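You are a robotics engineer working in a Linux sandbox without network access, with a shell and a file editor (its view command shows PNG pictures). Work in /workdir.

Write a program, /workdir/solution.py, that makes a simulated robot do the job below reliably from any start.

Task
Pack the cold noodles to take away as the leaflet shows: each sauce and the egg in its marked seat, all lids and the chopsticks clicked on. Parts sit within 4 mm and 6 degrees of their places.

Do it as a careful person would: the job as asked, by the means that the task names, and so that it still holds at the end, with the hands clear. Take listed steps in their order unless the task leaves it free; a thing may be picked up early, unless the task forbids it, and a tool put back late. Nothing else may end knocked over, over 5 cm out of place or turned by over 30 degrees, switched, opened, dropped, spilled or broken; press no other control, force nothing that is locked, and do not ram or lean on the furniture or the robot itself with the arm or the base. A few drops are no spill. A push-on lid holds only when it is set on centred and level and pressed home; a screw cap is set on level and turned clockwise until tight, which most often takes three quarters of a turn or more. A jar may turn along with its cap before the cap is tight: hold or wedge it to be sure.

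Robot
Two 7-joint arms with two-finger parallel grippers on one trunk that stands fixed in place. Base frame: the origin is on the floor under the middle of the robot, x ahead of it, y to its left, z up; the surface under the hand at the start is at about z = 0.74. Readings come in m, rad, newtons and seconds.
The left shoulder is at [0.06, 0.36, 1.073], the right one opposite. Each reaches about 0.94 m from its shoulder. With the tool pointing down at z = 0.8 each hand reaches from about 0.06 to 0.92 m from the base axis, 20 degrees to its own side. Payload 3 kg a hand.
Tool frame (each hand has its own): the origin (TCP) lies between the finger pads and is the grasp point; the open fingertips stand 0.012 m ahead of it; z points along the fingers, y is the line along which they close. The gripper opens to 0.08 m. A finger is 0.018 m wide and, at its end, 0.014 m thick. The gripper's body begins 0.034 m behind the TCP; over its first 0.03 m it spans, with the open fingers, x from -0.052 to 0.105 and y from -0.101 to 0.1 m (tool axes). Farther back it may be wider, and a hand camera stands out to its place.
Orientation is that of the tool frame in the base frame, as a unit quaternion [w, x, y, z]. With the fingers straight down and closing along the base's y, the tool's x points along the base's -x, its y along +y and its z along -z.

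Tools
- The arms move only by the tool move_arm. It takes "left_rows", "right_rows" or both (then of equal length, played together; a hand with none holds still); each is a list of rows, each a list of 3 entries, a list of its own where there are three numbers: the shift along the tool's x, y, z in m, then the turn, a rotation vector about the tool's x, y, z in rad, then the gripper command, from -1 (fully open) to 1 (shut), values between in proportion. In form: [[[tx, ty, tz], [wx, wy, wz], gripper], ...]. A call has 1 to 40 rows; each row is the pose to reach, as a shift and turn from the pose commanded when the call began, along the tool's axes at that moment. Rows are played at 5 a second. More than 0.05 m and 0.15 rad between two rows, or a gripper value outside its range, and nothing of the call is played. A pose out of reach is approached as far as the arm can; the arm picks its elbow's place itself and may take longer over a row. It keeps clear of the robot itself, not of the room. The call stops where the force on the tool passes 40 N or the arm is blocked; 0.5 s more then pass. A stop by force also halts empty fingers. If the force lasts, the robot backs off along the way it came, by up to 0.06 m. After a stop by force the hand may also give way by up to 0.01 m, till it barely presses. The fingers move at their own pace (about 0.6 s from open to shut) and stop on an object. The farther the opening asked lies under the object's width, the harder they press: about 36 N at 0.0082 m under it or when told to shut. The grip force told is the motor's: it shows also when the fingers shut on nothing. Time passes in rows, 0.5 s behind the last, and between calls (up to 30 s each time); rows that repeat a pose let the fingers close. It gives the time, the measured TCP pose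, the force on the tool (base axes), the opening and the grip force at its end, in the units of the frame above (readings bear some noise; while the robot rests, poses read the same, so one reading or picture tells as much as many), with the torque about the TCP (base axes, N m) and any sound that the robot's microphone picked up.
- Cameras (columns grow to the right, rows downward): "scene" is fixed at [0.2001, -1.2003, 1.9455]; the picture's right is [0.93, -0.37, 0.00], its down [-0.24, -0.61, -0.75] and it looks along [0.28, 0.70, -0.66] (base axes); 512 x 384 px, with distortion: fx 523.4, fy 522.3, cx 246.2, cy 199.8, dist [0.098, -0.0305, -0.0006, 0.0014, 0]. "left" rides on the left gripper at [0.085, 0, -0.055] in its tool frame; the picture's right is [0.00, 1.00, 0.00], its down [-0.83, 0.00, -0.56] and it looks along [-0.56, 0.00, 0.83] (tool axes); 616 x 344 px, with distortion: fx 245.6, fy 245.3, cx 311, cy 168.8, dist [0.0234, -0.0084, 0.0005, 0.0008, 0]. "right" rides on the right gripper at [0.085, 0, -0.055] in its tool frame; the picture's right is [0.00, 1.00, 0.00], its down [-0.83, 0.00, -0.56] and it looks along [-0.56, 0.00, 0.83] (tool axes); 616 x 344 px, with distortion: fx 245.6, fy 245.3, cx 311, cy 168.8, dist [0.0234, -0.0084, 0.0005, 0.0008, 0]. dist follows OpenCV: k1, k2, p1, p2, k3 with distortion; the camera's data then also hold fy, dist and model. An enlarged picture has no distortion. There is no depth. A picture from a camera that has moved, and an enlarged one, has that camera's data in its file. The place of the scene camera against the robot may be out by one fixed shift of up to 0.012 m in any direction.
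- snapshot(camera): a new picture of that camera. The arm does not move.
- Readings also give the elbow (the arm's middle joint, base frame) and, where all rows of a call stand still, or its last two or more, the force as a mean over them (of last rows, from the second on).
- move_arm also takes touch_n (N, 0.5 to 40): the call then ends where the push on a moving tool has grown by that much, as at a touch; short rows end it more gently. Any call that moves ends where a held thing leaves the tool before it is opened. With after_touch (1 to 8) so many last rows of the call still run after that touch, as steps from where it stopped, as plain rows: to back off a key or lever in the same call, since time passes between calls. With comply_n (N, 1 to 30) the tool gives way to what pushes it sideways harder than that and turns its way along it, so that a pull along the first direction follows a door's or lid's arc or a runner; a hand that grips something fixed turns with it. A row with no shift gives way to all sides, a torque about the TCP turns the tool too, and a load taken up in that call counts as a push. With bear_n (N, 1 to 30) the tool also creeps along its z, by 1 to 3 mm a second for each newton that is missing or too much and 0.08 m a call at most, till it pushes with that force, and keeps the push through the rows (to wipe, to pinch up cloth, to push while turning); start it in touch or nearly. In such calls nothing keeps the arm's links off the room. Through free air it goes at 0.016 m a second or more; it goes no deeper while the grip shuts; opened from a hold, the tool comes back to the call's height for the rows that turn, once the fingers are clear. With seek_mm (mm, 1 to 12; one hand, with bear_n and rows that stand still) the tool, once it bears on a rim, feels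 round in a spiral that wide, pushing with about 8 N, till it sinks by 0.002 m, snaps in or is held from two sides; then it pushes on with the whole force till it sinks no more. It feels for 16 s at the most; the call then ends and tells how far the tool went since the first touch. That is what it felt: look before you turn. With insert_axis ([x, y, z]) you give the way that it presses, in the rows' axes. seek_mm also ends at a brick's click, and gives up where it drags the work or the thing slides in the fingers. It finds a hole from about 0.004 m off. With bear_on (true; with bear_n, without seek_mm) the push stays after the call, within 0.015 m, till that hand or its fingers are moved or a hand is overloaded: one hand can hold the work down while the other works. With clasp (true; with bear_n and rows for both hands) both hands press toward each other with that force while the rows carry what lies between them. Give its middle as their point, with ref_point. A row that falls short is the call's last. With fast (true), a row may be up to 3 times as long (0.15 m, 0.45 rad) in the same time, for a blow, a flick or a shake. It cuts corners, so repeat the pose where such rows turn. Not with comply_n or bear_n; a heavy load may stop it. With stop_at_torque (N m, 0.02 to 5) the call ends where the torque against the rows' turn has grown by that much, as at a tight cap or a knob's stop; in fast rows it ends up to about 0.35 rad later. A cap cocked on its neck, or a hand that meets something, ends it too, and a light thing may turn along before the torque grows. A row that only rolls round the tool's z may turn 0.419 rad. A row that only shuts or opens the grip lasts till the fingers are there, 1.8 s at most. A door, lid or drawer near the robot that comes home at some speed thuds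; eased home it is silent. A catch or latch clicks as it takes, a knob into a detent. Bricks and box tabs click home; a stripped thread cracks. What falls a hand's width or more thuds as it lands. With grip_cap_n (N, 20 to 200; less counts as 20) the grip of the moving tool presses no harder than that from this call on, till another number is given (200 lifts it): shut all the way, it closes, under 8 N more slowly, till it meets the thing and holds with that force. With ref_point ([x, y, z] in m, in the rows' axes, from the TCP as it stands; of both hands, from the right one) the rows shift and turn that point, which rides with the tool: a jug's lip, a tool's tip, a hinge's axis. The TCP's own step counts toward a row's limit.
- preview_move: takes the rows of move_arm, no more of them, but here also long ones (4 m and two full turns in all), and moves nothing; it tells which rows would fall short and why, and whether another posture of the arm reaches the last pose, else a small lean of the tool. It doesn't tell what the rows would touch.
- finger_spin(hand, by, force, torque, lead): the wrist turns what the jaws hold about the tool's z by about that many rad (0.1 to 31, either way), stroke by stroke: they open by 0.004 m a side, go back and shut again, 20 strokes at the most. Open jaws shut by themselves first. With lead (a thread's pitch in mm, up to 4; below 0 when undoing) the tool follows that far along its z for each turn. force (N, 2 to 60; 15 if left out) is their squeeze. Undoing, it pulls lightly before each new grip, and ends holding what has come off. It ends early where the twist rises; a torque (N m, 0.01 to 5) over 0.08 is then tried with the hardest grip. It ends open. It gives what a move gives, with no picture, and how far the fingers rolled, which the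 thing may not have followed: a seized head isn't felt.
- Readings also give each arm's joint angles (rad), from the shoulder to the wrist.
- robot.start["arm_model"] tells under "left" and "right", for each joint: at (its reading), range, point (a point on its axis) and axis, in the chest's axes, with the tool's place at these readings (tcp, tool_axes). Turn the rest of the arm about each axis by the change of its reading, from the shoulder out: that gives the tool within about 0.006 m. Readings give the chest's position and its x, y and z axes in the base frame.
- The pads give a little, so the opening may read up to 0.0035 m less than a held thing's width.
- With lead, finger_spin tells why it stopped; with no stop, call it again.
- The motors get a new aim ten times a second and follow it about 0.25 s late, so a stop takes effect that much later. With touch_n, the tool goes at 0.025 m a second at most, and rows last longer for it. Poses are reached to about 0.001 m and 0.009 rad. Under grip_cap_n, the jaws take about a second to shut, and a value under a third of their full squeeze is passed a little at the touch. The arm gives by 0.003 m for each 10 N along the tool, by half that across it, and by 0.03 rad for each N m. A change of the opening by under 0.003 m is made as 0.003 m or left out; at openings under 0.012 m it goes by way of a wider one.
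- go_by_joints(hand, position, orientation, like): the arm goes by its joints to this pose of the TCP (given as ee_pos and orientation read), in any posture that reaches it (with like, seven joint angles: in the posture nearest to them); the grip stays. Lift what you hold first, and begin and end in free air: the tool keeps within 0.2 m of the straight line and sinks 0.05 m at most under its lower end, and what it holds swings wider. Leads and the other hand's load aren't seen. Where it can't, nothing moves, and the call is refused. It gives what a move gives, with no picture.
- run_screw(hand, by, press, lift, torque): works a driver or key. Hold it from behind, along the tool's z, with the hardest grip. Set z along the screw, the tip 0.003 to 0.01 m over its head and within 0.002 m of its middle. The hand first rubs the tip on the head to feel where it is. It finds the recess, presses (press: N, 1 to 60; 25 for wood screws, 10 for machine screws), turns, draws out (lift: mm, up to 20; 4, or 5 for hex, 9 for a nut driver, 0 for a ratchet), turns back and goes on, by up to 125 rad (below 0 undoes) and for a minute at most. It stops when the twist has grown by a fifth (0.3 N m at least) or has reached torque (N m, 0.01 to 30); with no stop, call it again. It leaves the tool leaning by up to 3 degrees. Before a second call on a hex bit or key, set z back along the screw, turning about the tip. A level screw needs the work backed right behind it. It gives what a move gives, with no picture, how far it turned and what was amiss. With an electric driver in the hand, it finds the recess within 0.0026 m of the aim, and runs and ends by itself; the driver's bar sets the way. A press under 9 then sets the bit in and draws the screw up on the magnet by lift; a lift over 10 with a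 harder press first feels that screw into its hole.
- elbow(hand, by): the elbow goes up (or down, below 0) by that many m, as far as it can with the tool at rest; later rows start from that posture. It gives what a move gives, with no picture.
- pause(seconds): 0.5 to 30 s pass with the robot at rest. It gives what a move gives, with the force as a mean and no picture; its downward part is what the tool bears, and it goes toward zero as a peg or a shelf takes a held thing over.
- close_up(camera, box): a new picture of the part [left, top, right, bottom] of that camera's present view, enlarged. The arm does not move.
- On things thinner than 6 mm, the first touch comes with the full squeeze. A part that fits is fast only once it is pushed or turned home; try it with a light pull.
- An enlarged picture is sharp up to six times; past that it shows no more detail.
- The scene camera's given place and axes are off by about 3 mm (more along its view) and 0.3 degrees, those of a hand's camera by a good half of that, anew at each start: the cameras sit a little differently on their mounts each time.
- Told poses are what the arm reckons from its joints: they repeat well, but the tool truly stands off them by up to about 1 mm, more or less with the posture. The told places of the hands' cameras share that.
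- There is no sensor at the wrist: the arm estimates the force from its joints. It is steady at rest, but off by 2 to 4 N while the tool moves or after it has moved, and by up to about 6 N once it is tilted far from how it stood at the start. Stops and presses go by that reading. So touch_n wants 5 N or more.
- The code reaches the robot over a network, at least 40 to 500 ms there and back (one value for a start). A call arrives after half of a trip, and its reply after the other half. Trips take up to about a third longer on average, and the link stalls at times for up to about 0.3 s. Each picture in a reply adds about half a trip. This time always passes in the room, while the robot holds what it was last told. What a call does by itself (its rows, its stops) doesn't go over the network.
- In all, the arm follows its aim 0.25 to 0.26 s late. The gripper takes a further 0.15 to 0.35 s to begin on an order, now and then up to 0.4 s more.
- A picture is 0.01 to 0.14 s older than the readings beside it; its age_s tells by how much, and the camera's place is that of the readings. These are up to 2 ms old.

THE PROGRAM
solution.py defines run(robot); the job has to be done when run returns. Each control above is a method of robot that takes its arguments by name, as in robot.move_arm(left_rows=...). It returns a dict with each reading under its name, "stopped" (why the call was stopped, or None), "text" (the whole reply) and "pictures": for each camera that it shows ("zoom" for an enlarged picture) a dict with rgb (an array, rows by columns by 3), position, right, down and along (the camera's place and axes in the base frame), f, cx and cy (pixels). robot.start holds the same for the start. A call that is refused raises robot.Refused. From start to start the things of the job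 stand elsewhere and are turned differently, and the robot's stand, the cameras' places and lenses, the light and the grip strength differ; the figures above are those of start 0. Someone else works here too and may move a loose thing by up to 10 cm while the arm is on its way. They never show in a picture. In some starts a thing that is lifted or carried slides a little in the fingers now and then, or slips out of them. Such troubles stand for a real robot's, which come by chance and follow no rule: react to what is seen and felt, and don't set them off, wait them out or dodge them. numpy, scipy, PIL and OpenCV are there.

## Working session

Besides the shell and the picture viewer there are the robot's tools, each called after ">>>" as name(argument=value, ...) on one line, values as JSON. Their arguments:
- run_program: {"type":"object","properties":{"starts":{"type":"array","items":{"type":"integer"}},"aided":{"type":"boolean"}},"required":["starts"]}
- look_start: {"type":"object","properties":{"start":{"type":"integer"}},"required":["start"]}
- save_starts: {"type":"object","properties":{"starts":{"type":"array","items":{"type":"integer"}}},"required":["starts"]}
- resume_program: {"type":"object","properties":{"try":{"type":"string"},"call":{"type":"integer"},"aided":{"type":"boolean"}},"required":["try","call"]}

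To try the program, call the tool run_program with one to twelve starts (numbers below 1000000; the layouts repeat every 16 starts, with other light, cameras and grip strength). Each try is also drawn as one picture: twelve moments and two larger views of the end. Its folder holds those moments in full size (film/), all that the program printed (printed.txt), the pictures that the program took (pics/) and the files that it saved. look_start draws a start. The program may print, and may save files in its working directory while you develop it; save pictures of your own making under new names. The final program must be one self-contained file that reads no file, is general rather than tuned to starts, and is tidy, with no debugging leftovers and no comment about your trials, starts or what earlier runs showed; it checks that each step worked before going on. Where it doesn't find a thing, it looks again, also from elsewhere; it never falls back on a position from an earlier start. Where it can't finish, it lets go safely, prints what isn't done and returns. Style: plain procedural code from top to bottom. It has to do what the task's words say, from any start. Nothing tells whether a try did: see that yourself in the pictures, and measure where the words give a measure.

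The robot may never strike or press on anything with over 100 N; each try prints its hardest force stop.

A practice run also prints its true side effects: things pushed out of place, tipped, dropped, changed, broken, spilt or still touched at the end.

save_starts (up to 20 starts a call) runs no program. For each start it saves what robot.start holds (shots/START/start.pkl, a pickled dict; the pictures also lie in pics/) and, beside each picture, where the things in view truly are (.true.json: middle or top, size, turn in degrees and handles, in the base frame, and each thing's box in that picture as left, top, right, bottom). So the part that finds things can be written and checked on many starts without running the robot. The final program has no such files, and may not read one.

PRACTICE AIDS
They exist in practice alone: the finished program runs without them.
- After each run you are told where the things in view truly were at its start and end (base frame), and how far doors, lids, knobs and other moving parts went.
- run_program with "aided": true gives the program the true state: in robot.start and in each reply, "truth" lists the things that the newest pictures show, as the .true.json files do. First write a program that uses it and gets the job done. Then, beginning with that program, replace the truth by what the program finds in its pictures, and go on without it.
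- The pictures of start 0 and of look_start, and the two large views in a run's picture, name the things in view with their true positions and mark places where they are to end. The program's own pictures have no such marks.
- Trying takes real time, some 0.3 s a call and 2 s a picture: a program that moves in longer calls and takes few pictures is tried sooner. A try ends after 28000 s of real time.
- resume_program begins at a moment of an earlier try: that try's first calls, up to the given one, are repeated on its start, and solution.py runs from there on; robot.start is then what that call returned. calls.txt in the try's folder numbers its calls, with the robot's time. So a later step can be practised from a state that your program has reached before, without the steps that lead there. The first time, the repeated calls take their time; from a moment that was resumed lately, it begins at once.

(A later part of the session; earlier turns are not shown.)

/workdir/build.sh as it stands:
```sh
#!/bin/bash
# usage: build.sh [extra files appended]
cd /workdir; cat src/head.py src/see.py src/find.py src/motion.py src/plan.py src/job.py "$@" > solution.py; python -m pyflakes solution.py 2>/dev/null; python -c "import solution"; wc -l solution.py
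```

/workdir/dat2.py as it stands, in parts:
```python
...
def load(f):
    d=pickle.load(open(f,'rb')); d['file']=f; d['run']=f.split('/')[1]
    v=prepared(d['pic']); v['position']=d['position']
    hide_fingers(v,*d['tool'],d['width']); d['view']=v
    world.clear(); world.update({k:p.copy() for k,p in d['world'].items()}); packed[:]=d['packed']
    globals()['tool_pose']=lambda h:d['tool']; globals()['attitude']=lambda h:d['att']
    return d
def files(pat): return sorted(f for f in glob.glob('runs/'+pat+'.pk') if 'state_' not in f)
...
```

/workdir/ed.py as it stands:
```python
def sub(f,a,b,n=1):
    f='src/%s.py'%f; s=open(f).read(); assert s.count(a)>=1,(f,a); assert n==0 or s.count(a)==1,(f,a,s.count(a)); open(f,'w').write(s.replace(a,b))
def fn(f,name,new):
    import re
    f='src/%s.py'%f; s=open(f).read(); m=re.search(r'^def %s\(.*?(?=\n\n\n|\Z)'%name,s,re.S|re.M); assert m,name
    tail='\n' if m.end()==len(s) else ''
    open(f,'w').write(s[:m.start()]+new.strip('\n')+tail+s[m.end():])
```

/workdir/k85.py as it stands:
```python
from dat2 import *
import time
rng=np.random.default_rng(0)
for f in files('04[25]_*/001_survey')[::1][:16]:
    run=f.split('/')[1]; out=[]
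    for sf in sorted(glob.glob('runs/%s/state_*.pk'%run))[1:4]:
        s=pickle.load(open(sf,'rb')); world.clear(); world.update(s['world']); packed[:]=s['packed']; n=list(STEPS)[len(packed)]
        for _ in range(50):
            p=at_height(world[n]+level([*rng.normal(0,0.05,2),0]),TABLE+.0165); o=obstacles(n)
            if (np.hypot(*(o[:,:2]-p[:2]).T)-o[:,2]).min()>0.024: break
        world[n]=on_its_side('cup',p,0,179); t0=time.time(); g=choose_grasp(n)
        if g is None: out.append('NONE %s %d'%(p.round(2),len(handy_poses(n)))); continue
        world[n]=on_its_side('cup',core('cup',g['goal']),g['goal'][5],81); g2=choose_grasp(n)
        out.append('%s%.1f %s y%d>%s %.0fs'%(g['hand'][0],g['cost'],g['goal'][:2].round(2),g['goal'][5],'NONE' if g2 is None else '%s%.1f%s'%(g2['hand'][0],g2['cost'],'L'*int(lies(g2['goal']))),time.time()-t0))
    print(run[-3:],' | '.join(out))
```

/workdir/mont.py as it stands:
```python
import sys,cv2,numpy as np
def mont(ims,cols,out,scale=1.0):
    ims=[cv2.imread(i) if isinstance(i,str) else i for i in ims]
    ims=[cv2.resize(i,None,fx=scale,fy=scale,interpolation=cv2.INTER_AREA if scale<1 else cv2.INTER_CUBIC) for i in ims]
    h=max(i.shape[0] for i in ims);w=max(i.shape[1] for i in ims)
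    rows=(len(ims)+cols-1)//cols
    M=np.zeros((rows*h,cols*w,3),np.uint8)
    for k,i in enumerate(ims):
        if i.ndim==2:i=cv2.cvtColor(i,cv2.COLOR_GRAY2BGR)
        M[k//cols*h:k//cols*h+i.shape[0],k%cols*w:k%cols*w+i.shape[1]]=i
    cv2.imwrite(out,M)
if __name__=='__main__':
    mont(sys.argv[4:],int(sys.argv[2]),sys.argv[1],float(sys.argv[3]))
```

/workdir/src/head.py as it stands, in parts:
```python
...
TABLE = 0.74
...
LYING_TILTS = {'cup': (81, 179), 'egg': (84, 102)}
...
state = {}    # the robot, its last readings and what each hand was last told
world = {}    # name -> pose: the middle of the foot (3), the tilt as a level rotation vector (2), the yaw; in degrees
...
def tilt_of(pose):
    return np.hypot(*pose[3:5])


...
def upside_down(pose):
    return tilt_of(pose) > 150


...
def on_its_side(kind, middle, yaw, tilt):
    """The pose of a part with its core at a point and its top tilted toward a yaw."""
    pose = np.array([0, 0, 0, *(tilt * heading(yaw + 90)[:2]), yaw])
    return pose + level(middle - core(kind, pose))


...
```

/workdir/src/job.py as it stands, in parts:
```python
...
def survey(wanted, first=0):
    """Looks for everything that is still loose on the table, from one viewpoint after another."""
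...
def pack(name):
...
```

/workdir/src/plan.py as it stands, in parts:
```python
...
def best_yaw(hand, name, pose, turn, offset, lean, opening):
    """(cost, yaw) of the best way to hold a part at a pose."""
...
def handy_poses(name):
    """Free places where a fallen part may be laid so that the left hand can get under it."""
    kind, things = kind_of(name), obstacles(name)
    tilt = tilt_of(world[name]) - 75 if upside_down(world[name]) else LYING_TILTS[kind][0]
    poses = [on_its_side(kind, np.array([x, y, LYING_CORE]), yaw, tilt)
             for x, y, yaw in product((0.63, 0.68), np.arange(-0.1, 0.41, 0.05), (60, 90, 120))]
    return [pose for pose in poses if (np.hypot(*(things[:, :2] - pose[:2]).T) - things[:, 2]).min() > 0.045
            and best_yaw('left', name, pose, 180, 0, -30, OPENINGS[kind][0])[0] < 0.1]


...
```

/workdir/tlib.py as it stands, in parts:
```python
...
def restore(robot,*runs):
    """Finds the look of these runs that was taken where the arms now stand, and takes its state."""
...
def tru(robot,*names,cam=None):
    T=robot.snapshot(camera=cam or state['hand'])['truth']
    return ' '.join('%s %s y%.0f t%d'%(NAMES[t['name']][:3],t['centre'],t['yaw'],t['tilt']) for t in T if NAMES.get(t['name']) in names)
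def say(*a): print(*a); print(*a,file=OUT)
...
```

>>> run_program(starts=[143,160,164,165,166,167,168,169,170,171,172,173], aided=true)

```text
start 143: the program ran to its end; ended at 446 s after 255 calls; force stops 0; side effects: none; picture: runs/046_start143/film.png
truly, at the start (base frame, m): takeaway bowl middle [0.774, 0.056, 0.771], turned -93.0 degrees; sauce insert middle [0.626, 0.255, 0.748], turned -95.0 degrees; chilli oil cup middle [0.709, -0.19, 0.755], turned -81.0 degrees; vinegar cup middle [0.799, -0.257, 0.755], turned -83.0 degrees; sesame paste cup middle [0.733, -0.089, 0.755], turned -108.0 degrees; tea egg middle [0.819, -0.147, 0.771], turned -56.0 degrees; cup lid middle [0.641, -0.086, 0.744], turned -88.0 degrees; cup lid middle [0.624, -0.166, 0.744], turned -96.0 degrees; cup lid middle [0.701, -0.269, 0.744], turned -88.0 degrees; dome lid middle [0.827, 0.279, 0.775], turned -89.0 degrees; chopstick pack middle [0.636, 0.055, 0.757], turned -100.0 degrees; chopstick rest middle [0.635, 0.05, 0.746], turned -100.0 degrees; egg stand middle [0.819, -0.147, 0.747], turned -56.0 degrees
truly, at the end (base frame, m): takeaway bowl middle [0.776, 0.056, 0.771], turned -94.0 degrees; sauce insert middle [0.777, 0.056, 0.8], turned -90.0 degrees; chilli oil cup middle [0.807, 0.085, 0.811], turned -5.0 degrees; vinegar cup middle [0.807, 0.027, 0.811], turned 62.0 degrees; sesame paste cup middle [0.748, 0.086, 0.811], turned -124.0 degrees; tea egg middle [0.748, 0.026, 0.823], turned 28.0 degrees; cup lid middle [0.807, 0.027, 0.824], turned 112.0 degrees; cup lid middle [0.807, 0.085, 0.826], turned -100.0 degrees; cup lid middle [0.748, 0.086, 0.824], turned -44.0 degrees; dome lid middle [0.776, 0.056, 0.832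], turned -89.0 degrees; chopstick pack middle [0.776, 0.057, 0.86], turned -89.0 degrees
packed 10 t=446 cpu=28 | ins1.0 chi0.8 vin0.8 ses0.8 lid0.0 lid0.0 lid0.0 egg0.8 dom0.0 cho1.0 | set_down(dome)@187; survey(dome)@192

start 160: the program ran to its end; ended at 511 s after 229 calls; force stops 0; side effects: none; picture: runs/046_start160/film.png
truly, at the start (base frame, m): takeaway bowl middle [0.752, 0.051, 0.771], turned -103.0 degrees; sauce insert middle [0.695, 0.259, 0.748], turned -88.0 degrees; chilli oil cup middle [0.787, -0.208, 0.755], turned -102.0 degrees; vinegar cup middle [0.694, -0.293, 0.755], turned -62.0 degrees; sesame paste cup middle [0.729, -0.102, 0.755], turned -100.0 degrees; tea egg middle [0.804, -0.086, 0.771], turned -90.0 degrees; cup lid middle [0.595, -0.081, 0.744], turned -89.0 degrees; cup lid middle [0.59, -0.163, 0.744], turned -81.0 degrees; cup lid middle [0.611, -0.277, 0.744], turned -118.0 degrees; dome lid middle [0.872, 0.302, 0.775], turned -85.0 degrees; chopstick pack middle [0.593, 0.057, 0.757], turned -105.0 degrees; chopstick rest middle [0.592, 0.052, 0.746], turned -105.0 degrees
truly, at the end (base frame, m): takeaway bowl middle [0.752, 0.051, 0.771], turned -103.0 degrees; sauce insert middle [0.753, 0.05, 0.8], turned -90.0 degrees; vinegar cup middle [0.782, 0.02, 0.811], turned 77.0 degrees; sesame paste cup middle [0.722, 0.081, 0.811], turned -137.0 degrees; tea egg middle [0.723, 0.02, 0.823], turned -102.0 degrees; cup lid middle [0.783, 0.081, 0.824], turned -123.0 degrees; cup lid middle [0.783, 0.02, 0.826], turned 139.0 degrees; cup lid middle [0.722, 0.081, 0.826], turned -62.0 degrees; dome lid middle [0.752, 0.05, 0.832], turned -91.0 degrees; chopstick pack middle [0.752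, 0.052, 0.86], turned -89.0 degrees
packed 10 t=508 cpu=22 | ins1.4 chi1.3 vin0.8 ses1.8 lid0.0 lid1.0 lid0.0 egg0.4 dom1.0 cho2.0 y2 |

start 164: the program ran to its end; ended at 423 s after 239 calls; force stops 0; side effects: none; picture: runs/046_start164/film.png
truly, at the start (base frame, m): takeaway bowl middle [0.79, 0.034, 0.771], turned -87.0 degrees; sauce insert middle [0.64, 0.261, 0.748], turned -97.0 degrees; chilli oil cup middle [0.686, -0.165, 0.755], turned -103.0 degrees; vinegar cup middle [0.789, -0.262, 0.755], turned -68.0 degrees; sesame paste cup middle [0.731, -0.092, 0.755], turned -81.0 degrees; tea egg middle [0.806, -0.167, 0.771], turned -93.0 degrees; cup lid middle [0.597, -0.082, 0.744], turned -89.0 degrees; cup lid middle [0.606, -0.185, 0.744], turned -86.0 degrees; cup lid middle [0.689, -0.292, 0.744], turned -109.0 degrees; dome lid middle [0.831, 0.317, 0.775], turned -95.0 degrees; chopstick pack middle [0.607, 0.056, 0.757], turned -86.0 degrees; chopstick rest middle [0.608, 0.051, 0.746], turned -86.0 degrees; egg stand middle [0.806, -0.167, 0.747], turned -93.0 degrees
truly, at the end (base frame, m): takeaway bowl middle [0.79, 0.033, 0.771], turned -87.0 degrees; sauce insert middle [0.792, 0.034, 0.8], turned -90.0 degrees; chilli oil cup middle [0.822, 0.064, 0.811], turned -78.0 degrees; vinegar cup middle [0.821, 0.005, 0.811], turned 55.0 degrees; sesame paste cup middle [0.762, 0.062, 0.811], turned -105.0 degrees; tea egg middle [0.762, 0.005, 0.823], turned -97.0 degrees; cup lid middle [0.822, 0.064, 0.824], turned -97.0 degrees; cup lid middle [0.821, 0.005, 0.824], turned 42.0 degrees; cup lid middle [0.762, 0.062, 0.824], turned -61.0 degrees; dome lid middle [0.791, 0.033, 0.832], turned -89.0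 degrees; chopstick pack middle [0.791, 0.032, 0.86], turned -90.0 degrees
packed 10 t=423 cpu=27 | ins2.2 chi0.4 vin1.0 ses1.7 lid0.0 lid0.0 lid0.0 egg0.8 dom1.0 cho1.0 | go_over(vinegar)@46; survey(vinegar)@46

start 165: the program ran to its end; ended at 416 s after 232 calls; force stops 0; side effects: none; picture: runs/046_start165/film.png
truly, at the start (base frame, m): takeaway bowl middle [0.742, 0.063, 0.771], turned -112.0 degrees; sauce insert middle [0.644, 0.274, 0.748], turned -93.0 degrees; chilli oil cup middle [0.69, -0.185, 0.755], turned -88.0 degrees; vinegar cup middle [0.738, -0.295, 0.755], turned -102.0 degrees; sesame paste cup middle [0.712, -0.099, 0.755], turned -94.0 degrees; tea egg middle [0.794, -0.091, 0.771], turned -74.0 degrees; cup lid middle [0.575, -0.09, 0.744], turned -94.0 degrees; cup lid middle [0.598, -0.183, 0.744], turned -97.0 degrees; cup lid middle [0.611, -0.272, 0.744], turned -58.0 degrees; dome lid middle [0.831, 0.269, 0.775], turned -91.0 degrees; chopstick pack middle [0.601, 0.055, 0.757], turned -90.0 degrees; chopstick rest middle [0.601, 0.05, 0.746], turned -90.0 degrees
truly, at the end (base frame, m): takeaway bowl middle [0.742, 0.063, 0.771], turned -112.0 degrees; sauce insert middle [0.744, 0.062, 0.8], turned -90.0 degrees; chilli oil cup middle [0.773, 0.093, 0.811], turned -32.0 degrees; vinegar cup middle [0.774, 0.034, 0.811], turned 34.0 degrees; sesame paste cup middle [0.715, 0.091, 0.811], turned -111.0 degrees; tea egg middle [0.713, 0.032, 0.823], turned 14.0 degrees; cup lid middle [0.773, 0.093, 0.824], turned -106.0 degrees; cup lid middle [0.774, 0.034, 0.824], turned -82.0 degrees; cup lid middle [0.715, 0.091, 0.824], turned 2.0 degrees; dome lid middle [0.742, 0.063, 0.831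], turned -89.0 degrees; chopstick pack middle [0.742, 0.063, 0.859], turned -89.0 degrees
packed 10 t=415 cpu=20 | ins2.2 chi1.5 vin1.7 ses1.0 lid0.0 lid0.0 lid0.0 egg1.3 dom0.0 cho0.0 |

start 166: the program ran to its end; ended at 424 s after 248 calls; force stops 0; side effects: none; picture: runs/046_start166/film.png
truly, at the start (base frame, m): takeaway bowl middle [0.732, 0.04, 0.771], turned -91.0 degrees; sauce insert middle [0.644, 0.275, 0.748], turned -81.0 degrees; chilli oil cup middle [0.719, -0.167, 0.755], turned -114.0 degrees; vinegar cup middle [0.816, -0.282, 0.755], turned -80.0 degrees; sesame paste cup middle [0.73, -0.084, 0.755], turned -100.0 degrees; tea egg middle [0.863, -0.125, 0.771], turned -86.0 degrees; cup lid middle [0.578, -0.083, 0.744], turned -100.0 degrees; cup lid middle [0.587, -0.177, 0.744], turned -78.0 degrees; cup lid middle [0.647, -0.307, 0.744], turned -83.0 degrees; dome lid middle [0.829, 0.271, 0.775], turned -85.0 degrees; chopstick pack middle [0.603, 0.065, 0.757], turned -90.0 degrees; chopstick rest middle [0.603, 0.06, 0.746], turned -90.0 degrees
truly, at the end (base frame, m): takeaway bowl middle [0.732, 0.04, 0.771], turned -91.0 degrees; sauce insert middle [0.732, 0.04, 0.8], turned -90.0 degrees; chilli oil cup middle [0.762, 0.07, 0.811], turned -74.0 degrees; vinegar cup middle [0.762, 0.01, 0.811], turned -88.0 degrees; sesame paste cup middle [0.703, 0.071, 0.811], turned 140.0 degrees; tea egg middle [0.702, 0.009, 0.823], turned -58.0 degrees; cup lid middle [0.762, 0.07, 0.824], turned -99.0 degrees; cup lid middle [0.762, 0.01, 0.824], turned -86.0 degrees; cup lid middle [0.703, 0.071, 0.824], turned -28.0 degrees; dome lid middle [0.732, 0.04, 0.831], turned -91.0 degrees; chopstick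 pack middle [0.732, 0.039, 0.859], turned -88.0 degrees
packed 10 t=423 cpu=24 | ins0.0 chi0.4 vin0.4 ses1.5 lid0.0 lid0.0 lid0.0 egg1.3 dom0.0 cho1.0 y3 | flipr@174; slip@182; set_down(dome)@182; survey(dome)@188

start 167: the program ran to its end; ended at 473 s after 242 calls; force stops 0; side effects: none; picture: runs/046_start167/film.png
truly, at the start (base frame, m): takeaway bowl middle [0.786, 0.043, 0.771], turned -90.0 degrees; sauce insert middle [0.637, 0.284, 0.748], turned -93.0 degrees; chilli oil cup middle [0.774, -0.163, 0.755], turned -59.0 degrees; vinegar cup middle [0.819, -0.299, 0.755], turned -60.0 degrees; sesame paste cup middle [0.719, -0.086, 0.755], turned -95.0 degrees; tea egg middle [0.863, -0.132, 0.771], turned -70.0 degrees; cup lid middle [0.584, -0.088, 0.744], turned -86.0 degrees; cup lid middle [0.575, -0.17, 0.744], turned -93.0 degrees; cup lid middle [0.683, -0.251, 0.744], turned -76.0 degrees; dome lid middle [0.826, 0.248, 0.775], turned -93.0 degrees; chopstick pack middle [0.597, 0.056, 0.757], turned -81.0 degrees; chopstick rest middle [0.598, 0.051, 0.746], turned -81.0 degrees; egg stand middle [0.863, -0.132, 0.747], turned -70.0 degrees
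truly, at the end (base frame, m): takeaway bowl middle [0.787, 0.042, 0.771], turned -90.0 degrees; sauce insert middle [0.787, 0.043, 0.8], turned -90.0 degrees; chilli oil cup middle [0.817, 0.072, 0.811], turned -4.0 degrees; vinegar cup middle [0.817, 0.012, 0.811], turned 56.0 degrees; sesame paste cup middle [0.758, 0.072, 0.811], turned 167.0 degrees; tea egg middle [0.757, 0.013, 0.823], turned -137.0 degrees; cup lid middle [0.817, 0.072, 0.824], turned -82.0 degrees; cup lid middle [0.817, 0.012, 0.824], turned 151.0 degrees; cup lid middle [0.758, 0.072, 0.826], turned -32.0 degrees; dome lid middle [0.787, 0.042, 0.831], turned -90.0 degrees; chopstick pack middle [0.787, 0.041, 0.859], turned -90.0 degrees
packed 10 t=472 cpu=27 | ins1.0 chi0.8 vin1.3 ses1.0 lid0.0 lid0.0 lid0.0 egg0.4 dom0.0 cho1.0 | go_over(sesame)@66; survey(sesame)@66

start 168: the program ran to its end; ended at 441 s after 230 calls; force stops 0; side effects: none; picture: runs/046_start168/film.png
truly, at the start (base frame, m): takeaway bowl middle [0.761, 0.045, 0.771], turned -101.0 degrees; sauce insert middle [0.659, 0.268, 0.748], turned -67.0 degrees; chilli oil cup middle [0.726, -0.16, 0.755], turned -98.0 degrees; vinegar cup middle [0.782, -0.236, 0.755], turned -61.0 degrees; sesame paste cup middle [0.739, -0.091, 0.755], turned -89.0 degrees; tea egg middle [0.815, -0.126, 0.771], turned -88.0 degrees; cup lid middle [0.588, -0.089, 0.744], turned -95.0 degrees; cup lid middle [0.642, -0.18, 0.744], turned -73.0 degrees; cup lid middle [0.633, -0.279, 0.744], turned -86.0 degrees; dome lid middle [0.864, 0.294, 0.775], turned -77.0 degrees; chopstick pack middle [0.594, 0.059, 0.757], turned -99.0 degrees; chopstick rest middle [0.593, 0.055, 0.746], turned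 -99.0 degrees
truly, at the end (base frame, m): takeaway bowl middle [0.762, 0.044, 0.771], turned -101.0 degrees; sauce insert middle [0.762, 0.044, 0.8], turned -90.0 degrees; chilli oil cup middle [0.791, 0.074, 0.811], turned 43.0 degrees; vinegar cup middle [0.792, 0.014, 0.811], turned 99.0 degrees; sesame paste cup middle [0.733, 0.073, 0.811], turned 144.0 degrees; tea egg middle [0.732, 0.015, 0.823], turned -12.0 degrees; cup lid middle [0.791, 0.074, 0.824], turned -119.0 degrees; cup lid middle [0.792, 0.014, 0.824], turned 171.0 degrees; cup lid middle [0.733, 0.073, 0.824], turned -30.0 degrees; dome lid middle [0.761, 0.044, 0.832], turned -91.0 degrees; chopstick pack middle [0.761, 0.044, 0.86], turned -90.0 degrees
packed 10 t=440 cpu=21 | ins0.0 chi0.8 vin0.4 ses1.0 lid0.0 lid0.0 lid0.0 egg0.8 dom1.0 cho0.0 | flipr@176

start 169: the program ran to its end; ended at 410 s after 231 calls; force stops 0; side effects: none; picture: runs/046_start169/film.png
truly, at the start (base frame, m): takeaway bowl middle [0.775, 0.078, 0.771], turned -85.0 degrees; sauce insert middle [0.641, 0.285, 0.748], turned -77.0 degrees; chilli oil cup middle [0.775, -0.178, 0.755], turned -103.0 degrees; vinegar cup middle [0.76, -0.256, 0.755], turned -77.0 degrees; sesame paste cup middle [0.694, -0.076, 0.755], turned -102.0 degrees; tea egg middle [0.801, -0.087, 0.771], turned -104.0 degrees; cup lid middle [0.607, -0.088, 0.744], turned -70.0 degrees; cup lid middle [0.599, -0.165, 0.744], turned -84.0 degrees; cup lid middle [0.68, -0.321, 0.744], turned -77.0 degrees; dome lid middle [0.841, 0.3, 0.775], turned -87.0 degrees; chopstick pack middle [0.605, 0.066, 0.757], turned -99.0 degrees; chopstick rest middle [0.604, 0.061, 0.746], turned -99.0 degrees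; egg stand middle [0.801, -0.087, 0.747], turned -104.0 degrees
truly, at the end (base frame, m): takeaway bowl middle [0.775, 0.078, 0.771], turned -85.0 degrees; sauce insert middle [0.777, 0.078, 0.8], turned -90.0 degrees; sesame paste cup middle [0.748, 0.107, 0.811], turned -141.0 degrees; tea egg middle [0.747, 0.047, 0.823], turned -12.0 degrees; cup lid middle [0.748, 0.107, 0.826], turned -25.0 degrees; dome lid middle [0.775, 0.078, 0.831], turned -90.0 degrees
packed 10 t=410 cpu=20 | ins2.0 chi1.0 vin1.5 ses1.0 lid0.0 lid0.0 lid0.0 egg1.3 dom0.0 cho1.0 |

start 170: the program ran to its end; ended at 404 s after 234 calls; force stops 0; side effects: none; picture: runs/046_start170/film.png
truly, at the start (base frame, m): takeaway bowl middle [0.778, 0.06, 0.771], turned -89.0 degrees; sauce insert middle [0.666, 0.293, 0.748], turned -105.0 degrees; chilli oil cup middle [0.701, -0.154, 0.755], turned -93.0 degrees; vinegar cup middle [0.722, -0.237, 0.755], turned -103.0 degrees; sesame paste cup middle [0.756, -0.059, 0.755], turned -90.0 degrees; tea egg middle [0.8, -0.143, 0.771], turned -63.0 degrees; cup lid middle [0.628, -0.097, 0.744], turned -86.0 degrees; cup lid middle [0.597, -0.184, 0.744], turned -95.0 degrees; cup lid middle [0.595, -0.291, 0.744], turned -115.0 degrees; dome lid middle [0.871, 0.297, 0.775], turned -75.0 degrees; chopstick pack middle [0.63, 0.06, 0.757], turned -102.0 degrees; chopstick rest middle [0.629, 0.055, 0.746], turned -102.0 degrees; egg stand middle [0.8, -0.143, 0.747], turned -63.0 degrees
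truly, at the end (base frame, m): takeaway bowl middle [0.779, 0.06, 0.771], turned -89.0 degrees; sauce insert middle [0.779, 0.059, 0.8], turned -90.0 degrees; chilli oil cup middle [0.809, 0.088, 0.811], turned -53.0 degrees; vinegar cup middle [0.81, 0.03, 0.811], turned 62.0 degrees; sesame paste cup middle [0.75, 0.088, 0.811], turned -177.0 degrees; tea egg middle [0.75, 0.03, 0.823], turned 25.0 degrees; cup lid middle [0.809, 0.088, 0.826], turned -98.0 degrees; cup lid middle [0.81, 0.03, 0.824], turned 130.0 degrees; cup lid middle [0.75, 0.088, 0.824], turned -56.0 degrees; dome lid middle [0.779, 0.06, 0.831], turned -90.0 degrees; chopstick pack middle [0.779, 0.061, 0.859], turned -87.0 degrees
packed 10 t=403 cpu=20 | ins1.0 chi0.8 vin1.5 ses1.0 lid0.0 lid0.0 lid0.0 egg1.0 dom0.0 cho1.0 y3 | flipr@174; unflipr@202

start 171: the program ran to its end; ended at 427 s after 228 calls; force stops 0; side effects: none; picture: runs/046_start171/film.png
truly, at the start (base frame, m): takeaway bowl middle [0.759, 0.061, 0.771], turned -79.0 degrees; sauce insert middle [0.629, 0.256, 0.748], turned -90.0 degrees; chilli oil cup middle [0.696, -0.168, 0.755], turned -72.0 degrees; vinegar cup middle [0.824, -0.274, 0.755], turned -53.0 degrees; sesame paste cup middle [0.698, -0.08, 0.755], turned -95.0 degrees; tea egg middle [0.798, -0.101, 0.771], turned -106.0 degrees; cup lid middle [0.59, -0.094, 0.744], turned -102.0 degrees; cup lid middle [0.578, -0.176, 0.744], turned -91.0 degrees; cup lid middle [0.609, -0.277, 0.744], turned -76.0 degrees; dome lid middle [0.83, 0.287, 0.775], turned -85.0 degrees; chopstick pack middle [0.597, 0.066, 0.757], turned -84.0 degrees; chopstick rest middle [0.597, 0.061, 0.746], turned -84.0 degrees; egg stand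 middle [0.798, -0.101, 0.747], turned -106.0 degrees
truly, at the end (base frame, m): takeaway bowl middle [0.76, 0.061, 0.771], turned -79.0 degrees; sauce insert middle [0.761, 0.06, 0.8], turned -91.0 degrees; chilli oil cup middle [0.79, 0.089, 0.811], turned -8.0 degrees; vinegar cup middle [0.792, 0.029, 0.811], turned 71.0 degrees; sesame paste cup middle [0.732, 0.089, 0.811], turned -136.0 degrees; tea egg middle [0.731, 0.029, 0.823], turned -14.0 degrees; cup lid middle [0.791, 0.089, 0.826], turned -102.0 degrees; cup lid middle [0.792, 0.029, 0.826], turned 117.0 degrees; cup lid middle [0.732, 0.089, 0.824], turned -21.0 degrees; dome lid middle [0.76, 0.06, 0.832], turned -90.0 degrees; chopstick pack middle [0.759, 0.059, 0.861], turned -90.0 degrees
packed 10 t=426 cpu=22 | ins1.4 chi1.2 vin2.0 ses1.2 lid1.0 lid0.0 lid0.0 egg1.8 dom1.0 cho1.4 dz2 |

start 172: the program ran to its end; ended at 413 s after 235 calls; force stops 0; side effects: none; picture: runs/046_start172/film.png
truly, at the start (base frame, m): takeaway bowl middle [0.778, 0.085, 0.771], turned -91.0 degrees; sauce insert middle [0.661, 0.269, 0.748], turned -79.0 degrees; chilli oil cup middle [0.792, -0.055, 0.755], turned -61.0 degrees; vinegar cup middle [0.689, -0.222, 0.755], turned -72.0 degrees; sesame paste cup middle [0.713, -0.122, 0.755], turned -91.0 degrees; tea egg middle [0.804, -0.168, 0.771], turned -57.0 degrees; cup lid middle [0.644, -0.09, 0.744], turned -82.0 degrees; cup lid middle [0.597, -0.168, 0.744], turned -83.0 degrees; cup lid middle [0.674, -0.316, 0.744], turned -61.0 degrees; dome lid middle [0.847, 0.282, 0.775], turned -93.0 degrees; chopstick pack middle [0.65, 0.052, 0.757], turned -90.0 degrees; chopstick rest middle [0.65, 0.047,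 0.746], turned -90.0 degrees; egg stand middle [0.804, -0.168, 0.747], turned -57.0 degrees
truly, at the end (base frame, m): takeaway bowl middle [0.778, 0.085, 0.771], turned -91.0 degrees; sauce insert middle [0.78, 0.085, 0.8], turned -90.0 degrees; chilli oil cup middle [0.81, 0.115, 0.811], turned -93.0 degrees; vinegar cup middle [0.81, 0.055, 0.811], turned 20.0 degrees; sesame paste cup middle [0.75, 0.116, 0.811], turned -39.0 degrees; tea egg middle [0.75, 0.055, 0.823], turned 27.0 degrees; cup lid middle [0.81, 0.055, 0.824], turned 134.0 degrees; cup lid middle [0.81, 0.115, 0.826], turned -75.0 degrees; cup lid middle [0.75, 0.116, 0.824], turned -13.0 degrees; dome lid middle [0.778, 0.086, 0.832], turned -89.0 degrees; chopstick pack middle [0.778, 0.086, 0.86], turned -90.0 degrees
packed 10 t=412 cpu=20 | ins2.0 chi0.4 vin0.4 ses1.3 lid0.0 lid0.0 lid0.0 egg0.4 dom1.0 cho0.0 | flipr@83; unflipr@135

start 173: the program ran to its end; ended at 419 s after 230 calls; force stops 0; side effects: none; picture: runs/046_start173/film.png
truly, at the start (base frame, m): takeaway bowl middle [0.787, 0.034, 0.771], turned -89.0 degrees; sauce insert middle [0.639, 0.255, 0.748], turned -99.0 degrees; chilli oil cup middle [0.725, -0.177, 0.755], turned -98.0 degrees; vinegar cup middle [0.706, -0.269, 0.755], turned -72.0 degrees; sesame paste cup middle [0.717, -0.104, 0.755], turned -80.0 degrees; tea egg middle [0.811, -0.109, 0.771], turned -124.0 degrees; cup lid middle [0.617, -0.097, 0.744], turned -88.0 degrees; cup lid middle [0.623, -0.183, 0.744], turned -96.0 degrees; cup lid middle [0.621, -0.285, 0.744], turned -68.0 degrees; dome lid middle [0.827, 0.229, 0.775], turned -88.0 degrees; chopstick pack middle [0.617, 0.046, 0.757], turned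 -121.0 degrees; chopstick rest middle [0.614, 0.041, 0.746], turned -121.0 degrees
truly, at the end (base frame, m): takeaway bowl middle [0.788, 0.034, 0.771], turned -89.0 degrees; sauce insert middle [0.789, 0.033, 0.8], turned -90.0 degrees; chilli oil cup middle [0.819, 0.063, 0.811], turned -31.0 degrees; vinegar cup middle [0.819, 0.004, 0.811], turned 48.0 degrees; sesame paste cup middle [0.76, 0.063, 0.811], turned -104.0 degrees; tea egg middle [0.758, 0.003, 0.823], turned -31.0 degrees; cup lid middle [0.819, 0.063, 0.824], turned -113.0 degrees; cup lid middle [0.819, 0.004, 0.824], turned 156.0 degrees; cup lid middle [0.76, 0.063, 0.824], turned -12.0 degrees; dome lid middle [0.788, 0.034, 0.832], turned -90.0 degrees; chopstick pack middle [0.788, 0.033, 0.86], turned -89.0 degrees
packed 10 t=418 cpu=20 | ins1.4 chi0.4 vin0.8 ses0.8 lid0.0 lid0.0 lid0.0 egg1.3 dom0.0 cho1.0 |
```

```bash
cd /workdir; grep -h -A1 'NOTE flip' runs/046_*/log.txt | grep joints; grep -B12 -A3 'set_down dome False' runs/046_start143/log.txt | cut -c1-200; cat > tq.py <<'E'

exec(open('/workdir/tlib.py').read())
def _test(robot):
    hand=restore(robot,'042_start143','045_start160')
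    state['held']=None
    survey(['vinegar']); pack('vinegar'); say(tru(robot,'vinegar','insert'))
E
./build.sh dev.py tq.py
```

```text
   joints [-2.16  0.56  1.98  2.42 -0.6   1.06 -2.4 ] [0.5008, -0.4685, 1.0223] from [-0.26  0.89  1.    1.57 -0.87  0.88 -2.91  0.7   0.01  0.95]
   joints [-2.18  0.54  1.99  2.42 -0.57  1.03 -2.43] [0.5002, -0.4708, 1.0187] from [-0.06  1.04  0.97  1.17 -0.84  1.23 -3.1   0.73  0.02  0.95]
   joints [-2.23  0.48  2.03  2.43 -0.52  1.   -2.48] [0.5017, -0.4698, 1.0191] from [ 0.06  1.08  0.87  1.   -0.76  1.26 -3.16  0.75  0.03  0.95]
   joints [-2.14  0.59  1.96  2.42 -0.63  1.06 -2.39] [0.4998, -0.47, 1.0197] from [ 0.22  1.11  0.82  0.97 -0.99  1.07 -2.33  0.75  0.11  0.95]
 grasp dome {'cost': 0.72, 'hand': 'left', 'wide': 0.05, 'offset': 0.02, 'goal': [0.78, 0.06, 0.8, 0.0, 0.0, 90.52], 'take': [-179.18, 15.0], 'put': [-179.48, 15.0]}
 look 33 go_over left call 180 t 310.9
  locate dome [ 0.828   0.2789  0.74    0.      0.     90.562 ] err [ 1.  -0.1  0. ] dyaw -0.4 tilt 0/0
  go_over dome True call 180
   move True call 181 off [ 0.1 -0.4 -1. ] [-0.2  0.1] F [-1.0, 0.1, -0.6]
 look 34 pick_up left call 182 t 312.4
  locate dome [ 0.8279  0.2788  0.74    0.      0.     90.7631] err [ 0.9 -0.2  0. ] dyaw -0.2 tilt 0/0
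   move True call 183 off [-0.4  0.2  1.1] [ 0.1 -0.1] F [-1.3, 1.8, 0.1]
   fingers 0.0230 0.0311 31.8
  pick_up dome True call 184
 look 35 set_down left call 187 t 321.2
  in_fingers dome change None [([0.769, 0.058, 0.917], 14)] w 0.0307 38.9
  set_down dome False call 187
NOTE set_down(dome)@187
   >> call 190 328.0 stopped in row 7 (left hand): the force on the tool changed by as much as was asked; the commanded pose now lies on the row's line, as far along as the tool got
   move False call 190 off [ 0.5 -0.4 26.8] [0.2 0.1] F [-1.5, -0.8, -0.4]
1190 solution.py
```

>>> resume_program(try="042_start143", call=62, aided=true)

```text
start 143: the program ran to its end; ended at 423 s after 51 calls; force stops 0; side effects: none; picture: runs/047_start143/film.png
truly, at the start (base frame, m): takeaway bowl middle [0.774, 0.056, 0.771], turned -93.0 degrees; sauce insert middle [0.626, 0.255, 0.748], turned -95.0 degrees; chilli oil cup middle [0.709, -0.19, 0.755], turned -81.0 degrees; vinegar cup middle [0.799, -0.257, 0.755], turned -83.0 degrees; sesame paste cup middle [0.733, -0.089, 0.755], turned -108.0 degrees; tea egg middle [0.819, -0.147, 0.771], turned -56.0 degrees; cup lid middle [0.641, -0.086, 0.744], turned -88.0 degrees; cup lid middle [0.624, -0.166, 0.744], turned -96.0 degrees; cup lid middle [0.701, -0.269, 0.744], turned -88.0 degrees; dome lid middle [0.827, 0.279, 0.775], turned -89.0 degrees; chopstick pack middle [0.636, 0.055, 0.757], turned -100.0 degrees; chopstick rest middle [0.635, 0.05, 0.746], turned -100.0 degrees; egg stand middle [0.819, -0.147, 0.747], turned -56.0 degrees
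truly, at the end (base frame, m): takeaway bowl middle [0.774, 0.056, 0.771], turned -93.0 degrees; sauce insert middle [0.774, 0.055, 0.8], turned -90.0 degrees; chilli oil cup middle [0.804, 0.084, 0.811], turned -6.0 degrees; vinegar cup middle [0.857, -0.235, 0.755], turned -78.0 degrees; sesame paste cup middle [0.733, -0.089, 0.755], turned -108.0 degrees; tea egg middle [0.819, -0.147, 0.771], turned -56.0 degrees; cup lid middle [0.641, -0.086, 0.744], turned -88.0 degrees; cup lid middle [0.624, -0.166, 0.744], turned -96.0 degrees; cup lid middle [0.701, -0.269, 0.744], turned -88.0 degrees; dome lid middle [0.827, 0.279, 0.775], turned -89.0 degrees; chopstick pack middle [0.636, 0.055, 0.757], turned -100.0 degrees; egg stand middle [0.819, -0.147, 0.747], turned -56.0 degrees; chopstick rest middle [0.635, 0.05, 0.746], turned -100.0 degrees
restored /workdir/runs/042_start143/012_survey.pk 0.0002
packed 2 t=401 cpu=277 | ins1.0 chi0.8 !!vin265.7 dz-56 t180 !!ses174.1 dz-56 !!lid235.5 dz-81 !!lid159.7 dz-81 !!lid92.0 dz-81 !!egg187.8 dz-52 !!dom229.2 dz-57 !!cho294.4 dz-102 y-11 | survey(vinegar)@0; nograsp vinegar; go_over(vinegar)@4; survey(vinegar)@4; nograsp vinegar; go_over(vinegar)@8; survey(vinegar)@8; nograsp vinegar; go_over(vinegar)@12; survey(vinegar)@12; nograsp vinegar; go_over(vinegar)@16; survey(vinegar)@16; go_over(vinegar)@21; survey(vinegar)@21; nograsp vinegar; go_over(vinegar)@28; survey(vinegar)@28; nograsp vinegar; go_over(vinegar)@32; survey(vinegar)@32; nograsp vinegar; go_over(vinegar)@36; survey(vinegar)@36; nograsp vinegar; go_over(vinegar)@40; survey(vinegar)@40; nograsp vinegar; go_over(vinegar)@44; survey(vinegar)@44; CRASH gar','insert'))
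                         ~~~~^^^^^^^^^^^
  File "solution.py", line 1133, in g
    r=f(*a,**k); after(r,*a,**k); return r
  File "solution.py", line 1073, in pack
    raise Trouble(f'the {name} would not go into its place')
<run_path>.Trouble: the vinegar would not go into its place
```

>>> resume_program(try="045_start160", call=55, aided=true)

```text
start 160: the program ran to its end; ended at 263 s after 44 calls; force stops 0; side effects: none; picture: runs/048_start160/film.png
truly, at the start (base frame, m): takeaway bowl middle [0.752, 0.051, 0.771], turned -103.0 degrees; sauce insert middle [0.695, 0.259, 0.748], turned -88.0 degrees; chilli oil cup middle [0.787, -0.208, 0.755], turned -102.0 degrees; vinegar cup middle [0.694, -0.293, 0.755], turned -62.0 degrees; sesame paste cup middle [0.729, -0.102, 0.755], turned -100.0 degrees; tea egg middle [0.804, -0.086, 0.771], turned -90.0 degrees; cup lid middle [0.595, -0.081, 0.744], turned -89.0 degrees; cup lid middle [0.59, -0.163, 0.744], turned -81.0 degrees; cup lid middle [0.611, -0.277, 0.744], turned -118.0 degrees; dome lid middle [0.872, 0.302, 0.775], turned -85.0 degrees; chopstick pack middle [0.593, 0.057, 0.757], turned -105.0 degrees; chopstick rest middle [0.592, 0.052, 0.746], turned -105.0 degrees
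truly, at the end (base frame, m): takeaway bowl middle [0.752, 0.051, 0.771], turned -103.0 degrees; sauce insert middle [0.752, 0.051, 0.8], turned -90.0 degrees; chilli oil cup middle [0.782, 0.082, 0.811], turned -15.0 degrees; vinegar cup middle [0.781, 0.021, 0.811], turned 59.0 degrees; sesame paste cup middle [0.729, -0.102, 0.755], turned -100.0 degrees; tea egg middle [0.804, -0.086, 0.771], turned -90.0 degrees; dome lid middle [0.872, 0.302, 0.775], turned -85.0 degrees; chopstick pack middle [0.593, 0.057, 0.757], turned -105.0 degrees; egg stand middle [0.804, -0.086, 0.747], turned -90.0 degrees; chopstick rest middle [0.592, 0.052, 0.746], turned -105.0 degrees; leaflet middle [1.083, 0.092, 0.873], turned -88.0 degrees
restored /workdir/runs/045_start160/012_survey.pk 0.0003
ins [0.752, 0.051, 0.8] y-90 t0 vin [0.781, 0.021, 0.811] y59 t0
packed 3 t=259 cpu=57 | ins0.0 chi1.3 vin0.8 !!ses182.8 dz-56 !!lid311.3 dz-81 !!lid265.2 dz-81 !!lid151.8 dz-81 !!egg134.9 dz-52 !!dom278.2 dz-57 y5 !!cho371.3 dz-102 y-20 | survey(vinegar)@0
```

```bash
cd /workdir; grep -E 'survey vinegar|grasp|locate' runs/047_start143/log.txt | cut -c1-220 | head -24; cat > k86.py <<'E'
from dat2 import *
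d=load(files('042_start143/012*')[0])
world['vinegar']=on_its_side('cup',np.array([.857,-.235,TABLE+.0165]),0,179)
print(len(handy_poses('vinegar')))
for lean in range(-30,56,5): print(lean,np.round(best_yaw('right','vinegar',world['vinegar'],None,-0.009,lean,.066),2),end='; ')
E
python k86.py
```

```text
  survey vinegar [  0.854  -0.235   0.77    0.    179.      0.   ] err [-3.1  0.5 30. ] dyaw 0.0 tilt 179/180
  survey vinegar lid [ 0.639 -0.087  0.74   0.     0.     0.   ] err [-1.9 -0.6  0.5] dyaw 0.0 tilt 0/0
 grasp vinegar None
NOTE nograsp vinegar
  survey vinegar [  0.854  -0.234   0.77    0.    179.      0.   ] err [-2.6  0.6 30. ] dyaw 0.0 tilt 179/180
  survey vinegar lid [ 0.639 -0.086  0.74   0.     0.     0.   ] err [-1.8 -0.3  0.5] dyaw 0.0 tilt 0/0
 grasp vinegar None
NOTE nograsp vinegar
  survey vinegar [  0.855  -0.235   0.77    0.    179.      0.   ] err [-2.3  0.2 30. ] dyaw 0.0 tilt 179/180
  survey vinegar lid [ 0.622 -0.167  0.74   0.     0.     0.   ] err [-2.1 -0.6  0.5] dyaw 0.0 tilt 0/0
 grasp vinegar None
NOTE nograsp vinegar
  survey vinegar [  0.854  -0.234   0.77    0.    179.      0.   ] err [-2.7  0.9 30. ] dyaw 0.0 tilt 179/180
  survey vinegar lid [ 0.698 -0.268  0.74   0.     0.     0.   ] err [-3.   1.   0.5] dyaw 0.0 tilt 0/0
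 grasp vinegar None
NOTE nograsp vinegar
  survey vinegar [ 0.829 -0.217  0.74   0.     0.     0.   ] err [-27.9  18.4   0. ] dyaw 0.0 tilt 0/180
  survey vinegar lid [ 0.639 -0.086  0.74   0.     0.     0.   ] err [-1.6 -0.1  0.5] dyaw 0.0 tilt 0/0
 grasp vinegar {'cost': 0.69, 'hand': 'right', 'wide': 0.06, 'offset': 0, 'goal': [0.8, 0.03, 0.8, 0.0, 0.0, 0.0], 'take': [-94, 35], 'put': [-102, 35]}
  locate vinegar None [([0.857, -0.235, 0.755], 180)]
  survey vinegar [  0.854  -0.234   0.77    0.    179.      0.   ] err [-2.7  1.1 30. ] dyaw 0.0 tilt 179/180
  survey vinegar lid [ 0.623 -0.166  0.74   0.     0.     0.   ] err [-1.3 -0.2  0.5] dyaw 0.0 tilt 0/0
 grasp vinegar None
NOTE nograsp vinegar
13
-30 [ 0.07 70.  ]; -25 [ 0.05 70.  ]; -20 [ 0.05 62.  ]; -15 [ 0.09 58.  ]; -10 [  0.17 -22.  ]; -5 [  0.6 -18. ]; 0 [  inf -270.]; 5 [  0.54 162.  ]; 10 [  0.1 154. ]; 15 [  0.04 150.  ]; 20 [  0.05 146.  ]; 25 [  0.07 146.  ]; 30 [  0.09 146.  ]; 35 [   0.14 -110.  ]; 40 [   0.15 -110.  ]; 45 [   0.25 -110.  ]; 50 [   1.17 -118.  ]; 55 [  inf -270.]; 
```

```bash
cd /workdir; python - <<'E'
from ed import *
sub('plan',"tilt = tilt_of(world[name]) - 75 if upside_down","tilt = 110 if upside_down")
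sub('plan',"tilt = 110 if upside_down(world[name]) else LYING_TILTS[kind][0]","tilt = 110 if upside_down(world[name]) else LYING_TILTS[kind][0]    # from there a cup sinks onto its side")
E
./build.sh dev.py tq.py; python k85.py | cut -c1-150 | head -8
```

```text
1190 solution.py
140 r1.4 [0.63 0.24] y90>l1.3 3s | r0.7 [0.63 0.24] y90>l1.6 3s | r0.7 [0.63 0.24] y90>l1.6 4s
141 r0.8 [0.63 0.24] y90>l1.3 5s | r0.6 [0.63 0.24] y90>l2.8 4s | l2.7 [0.67 0.39] y60>l1.2 5s
142 r0.6 [0.63 0.24] y90>l1.3 4s | r0.5 [0.63 0.24] y90>l1.6 4s | l0.6 [0.63 0.39] y90>l1.6 6s
143 r0.8 [0.63 0.24] y90>l1.3 3s | r0.6 [0.63 0.24] y90>l2.2 2s
144 r0.6 [0.63 0.24] y90>l1.2 3s | r0.5 [0.63 0.24] y90>l1.6 2s | r3.3 [0.62 0.24] y60>l1.6 3s
145 r0.6 [0.63 0.24] y90>l1.3 2s | r1.6 [0.63 0.24] y90>l1.7 2s | r0.6 [0.63 0.24] y90>l1.6 3s
146 r0.7 [0.63 0.24] y90>l1.3 3s | r0.5 [0.63 0.24] y90>l2.3 3s | r0.5 [0.63 0.24] y90>l1.6 4s
147 r0.6 [0.63 0.24] y90>l1.3 4s | r0.5 [0.63 0.24] y90>l3.1 4s | r0.6 [0.63 0.24] y90>l1.4 4s
```

>>> resume_program(try="042_start143", call=62, aided=true)

```text
start 143: the program ran to its end; ended at 225 s after 44 calls; force stops 0; side effects: none; picture: runs/049_start143/film.png
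truly, at the start (base frame, m): takeaway bowl middle [0.774, 0.056, 0.771], turned -93.0 degrees; sauce insert middle [0.626, 0.255, 0.748], turned -95.0 degrees; chilli oil cup middle [0.709, -0.19, 0.755], turned -81.0 degrees; vinegar cup middle [0.799, -0.257, 0.755], turned -83.0 degrees; sesame paste cup middle [0.733, -0.089, 0.755], turned -108.0 degrees; tea egg middle [0.819, -0.147, 0.771], turned -56.0 degrees; cup lid middle [0.641, -0.086, 0.744], turned -88.0 degrees; cup lid middle [0.624, -0.166, 0.744], turned -96.0 degrees; cup lid middle [0.701, -0.269, 0.744], turned -88.0 degrees; dome lid middle [0.827, 0.279, 0.775], turned -89.0 degrees; chopstick pack middle [0.636, 0.055, 0.757], turned -100.0 degrees; chopstick rest middle [0.635, 0.05, 0.746], turned -100.0 degrees; egg stand middle [0.819, -0.147, 0.747], turned -56.0 degrees
truly, at the end (base frame, m): takeaway bowl middle [0.774, 0.056, 0.771], turned -93.0 degrees; sauce insert middle [0.774, 0.055, 0.8], turned -90.0 degrees; chilli oil cup middle [0.804, 0.084, 0.811], turned -6.0 degrees; vinegar cup middle [0.805, 0.026, 0.811], turned -156.0 degrees; sesame paste cup middle [0.733, -0.089, 0.755], turned -108.0 degrees; tea egg middle [0.819, -0.147, 0.771], turned -56.0 degrees; cup lid middle [0.641, -0.086, 0.744], turned -88.0 degrees; cup lid middle [0.624, -0.166, 0.744], turned -96.0 degrees; cup lid middle [0.701, -0.269, 0.744], turned -88.0 degrees; dome lid middle [0.827, 0.279, 0.775], turned -89.0 degrees; chopstick pack middle [0.636, 0.055, 0.757], turned -100.0 degrees; chopstick rest middle [0.635, 0.05, 0.746], turned -100.0 degrees; egg stand middle [0.819, -0.147, 0.747], turned -56.0 degrees; leaflet middle [1.073, 0.134, 0.873], turned -103.0 degrees
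restored /workdir/runs/042_start143/012_survey.pk 0.0001
ins [0.774, 0.055, 0.8] y-90 t0 vin [0.805, 0.026, 0.811] y-156 t0
packed 3 t=224 cpu=52 | ins1.0 chi0.8 vin1.5 !!ses174.1 dz-56 !!lid235.5 dz-81 !!lid198.6 dz-81 !!lid92.0 dz-81 !!egg187.8 dz-52 !!dom229.2 dz-57 !!cho294.4 dz-102 y-11 | survey(vinegar)@0
```

```bash
cd /workdir; python - <<'E'
import glob,re
for f in sorted(glob.glob('runs/0[2-4]*/log.txt')):
    L=open(f).read().split('\n')
    try: T={int(l.split()[0]):float(l.split()[1]) for l in open(f.replace('log.txt','calls.txt')) if l.split() and l.split()[0].isdigit()}
    except Exception: continue
    name=None;c0=None
    for i,l in enumerate(L):
        m=re.match(r'\s*pick_up (.*) True call (\d+)',l)
        if m: name,c0=m.group(1),int(m.group(2))
        m=re.match(r'\s*>> call (\d+) ([\d.]+) stopped in row (\d+).*left the tool',l)
        if m and c0 in T:
            off=[x for x in L[i:i+5] if 'move False' in x]
            print(f[5:17],name,'calls',int(m.group(1))-c0,'row',m.group(3),'dt %.1f'%(float(m.group(2))-T[c0]),off[-1].split('off')[1].split('F')[0] if off else '')
E
```

```text
026_start24/ insert calls 1 row 5 dt 1.7  [-0.5  0.7 -0.6] [0.  0.1] 
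026_start24/ chilli lid calls 1 row 6 dt 1.9  [-0.3 -0.1  0.7] [0. 0.] 
026_start27/ chopsticks calls 1 row 2 dt 0.8  [  0.    0.2 -16.9] [ 0.1 -0.2] 
026_start28/ chopsticks calls 1 row 2 dt 0.7  [  0.1   0.1 -16.6] [-0.   0.2] 
026_start31/ vinegar lid calls 1 row 5 dt 1.4  [  0.8  -0.2 -28.4] [-0.1 -0.2] 
026_start31/ dome calls 1 row 7 dt 2.0  [-0.3 -0.6 -9.9] [0. 0.] 
031_start36/ vinegar lid calls 2 row 14 dt 5.3  [-141.   -96.1    0.3] [162.4  -0.3] 
031_start41/ sesame calls 1 row 6 dt 1.9  [ 0.2  1.  -0.8] [-0.1 -0.6] 
035_start43/ insert calls 1 row 5 dt 1.6  [ 0.1  0.7 -0.1] [-0.1  0.1] 
035_start43/ insert calls 1 row 5 dt 1.6  [-0.3 -0.2 -1.1] [-0.2 -0.1] 
035_start48/ sesame calls 1 row 6 dt 1.8  [-0.3  0.6 -2.8] [-0.2  0. ] 
035_start51/ vinegar calls 1 row 6 dt 1.8  [-0.2 -0.6 -2.3] [-0.1 -0.2] 
035_start61/ insert calls 1 row 5 dt 1.3  [-0.5  0.4 -5.1] [0.3 0.2] 
035_start61/ egg calls 1 row 6 dt 1.6  [-0.1 -0.6 -0.8] [ 0.2 -0.1] 
035_start61/ dome calls 1 row 8 dt 2.1  [-0.9  0.3  0.5] [-0.1  0.2] 
036_start64/ chilli calls 1 row 5 dt 1.4  [ 0.2  0.2 -8.2] [ 0.1 -0. ] 
036_start70/ insert calls 16 row 5 dt 33.6  [-5.4 -1.7 10.9] [-29.6   9. ] 
037_start74/ egg calls 1 row 4 dt 1.4  [  -0.6   -0.2 -108.3] [0.1 0.1] 
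037_start74/ egg calls 1 row 8 dt 2.3  [  0.7  -0.7 -20.4] [0.1 0. ] 
037_start80/ egg calls 24 row 9 dt 42.7  [  6.4 -17.8  -0.9] [-0.3  0.1] 
037_start86/ chilli calls 16 row 16 dt 28.1  [-4.5  8.2  0.2] [17.1 16.2] 
037_start88/ chilli calls 1 row 5 dt 1.6  [-0.4  0.4  0.6] [-0.1 -0.2] 
038_start106 vinegar calls 4 row 8 dt 14.8  [-0.2 -0.6 -1.5] [-0.4  0.2] 
038_start108 vinegar calls 3 row 8 dt 10.1  [ 0.9 -1.2  0.4] [-0.1  0. ] 
038_start108 egg calls 2 row 8 dt 4.3  [-48.2 139.2   0.5] [ 23.2 -48.8] 
039_start104 insert calls 15 row 7 dt 27.3  [ -0.2   0.3 -43.1] [-0.  -0.1] 
039_start107 chilli calls 17 row 5 dt 37.3  [ 3.1 -9.3  0. ] [-13.6 -46. ] 
039_start108 sesame calls 1 row 5 dt 1.6  [ -0.1  -0.6 -23.9] [0.2 0.2] 
040_start112 dome calls 1 row 5 dt 2.0  [ -0.6   0.  -56.8] [-0.  -0.1] 
040_start117 dome calls 1 row 8 dt 2.8  [-0.1  0.  -0.1] [-0.  0.] 
040_start119 dome calls 1 row 6 dt 1.8  [ -0.6  -1.1 -34.1] [0. 0.] 
040_start122 egg calls 1 row 6 dt 1.6  [ 0.2 -0.7  0.3] [-0.  -0.4] 
041_start122 insert calls 2 row 3 dt 2.7  [-47.  255.4   0.4] [-13.8  -0. ] 
041_start134 egg calls 1 row 5 dt 2.2  [ -0.1  -0.6 -92.8] [-0.1  0.1] 
042_start143 vinegar calls 2 row 10 dt 4.9  [ -40.4 -184.8   -1.3] [166.2   0.1] 
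042_start146 egg calls 1 row 4 dt 1.3  [ -0.1   0.9 -38.2] [0.  0.2] 
042_start147 sesame lid calls 1 row 5 dt 1.6  [ -0.3  -0.8 -19.8] [ 0.2 -0.2] 
042_start149 vinegar lid calls 2 row 7 dt 3.9  [-65.4 -74.   -0.3] [-8.7 -0.1] 
045_start152 vinegar lid calls 2 row 16 dt 5.3  [-138.6 -148.1   -0.2] [-169.2   -0.5] 
045_start153 dome calls 1 row 8 dt 2.6  [ 0.  -0.1 -0.1] [0.1 0. ] 
045_start160 vinegar calls 2 row 15 dt 6.0  [ -63.9 -173.1   -0. ] [148.2  -0.1] 
046_start166 dome calls 1 row 5 dt 1.6  [  0.1  -1.1 -73.5] [0. 0.] 
```

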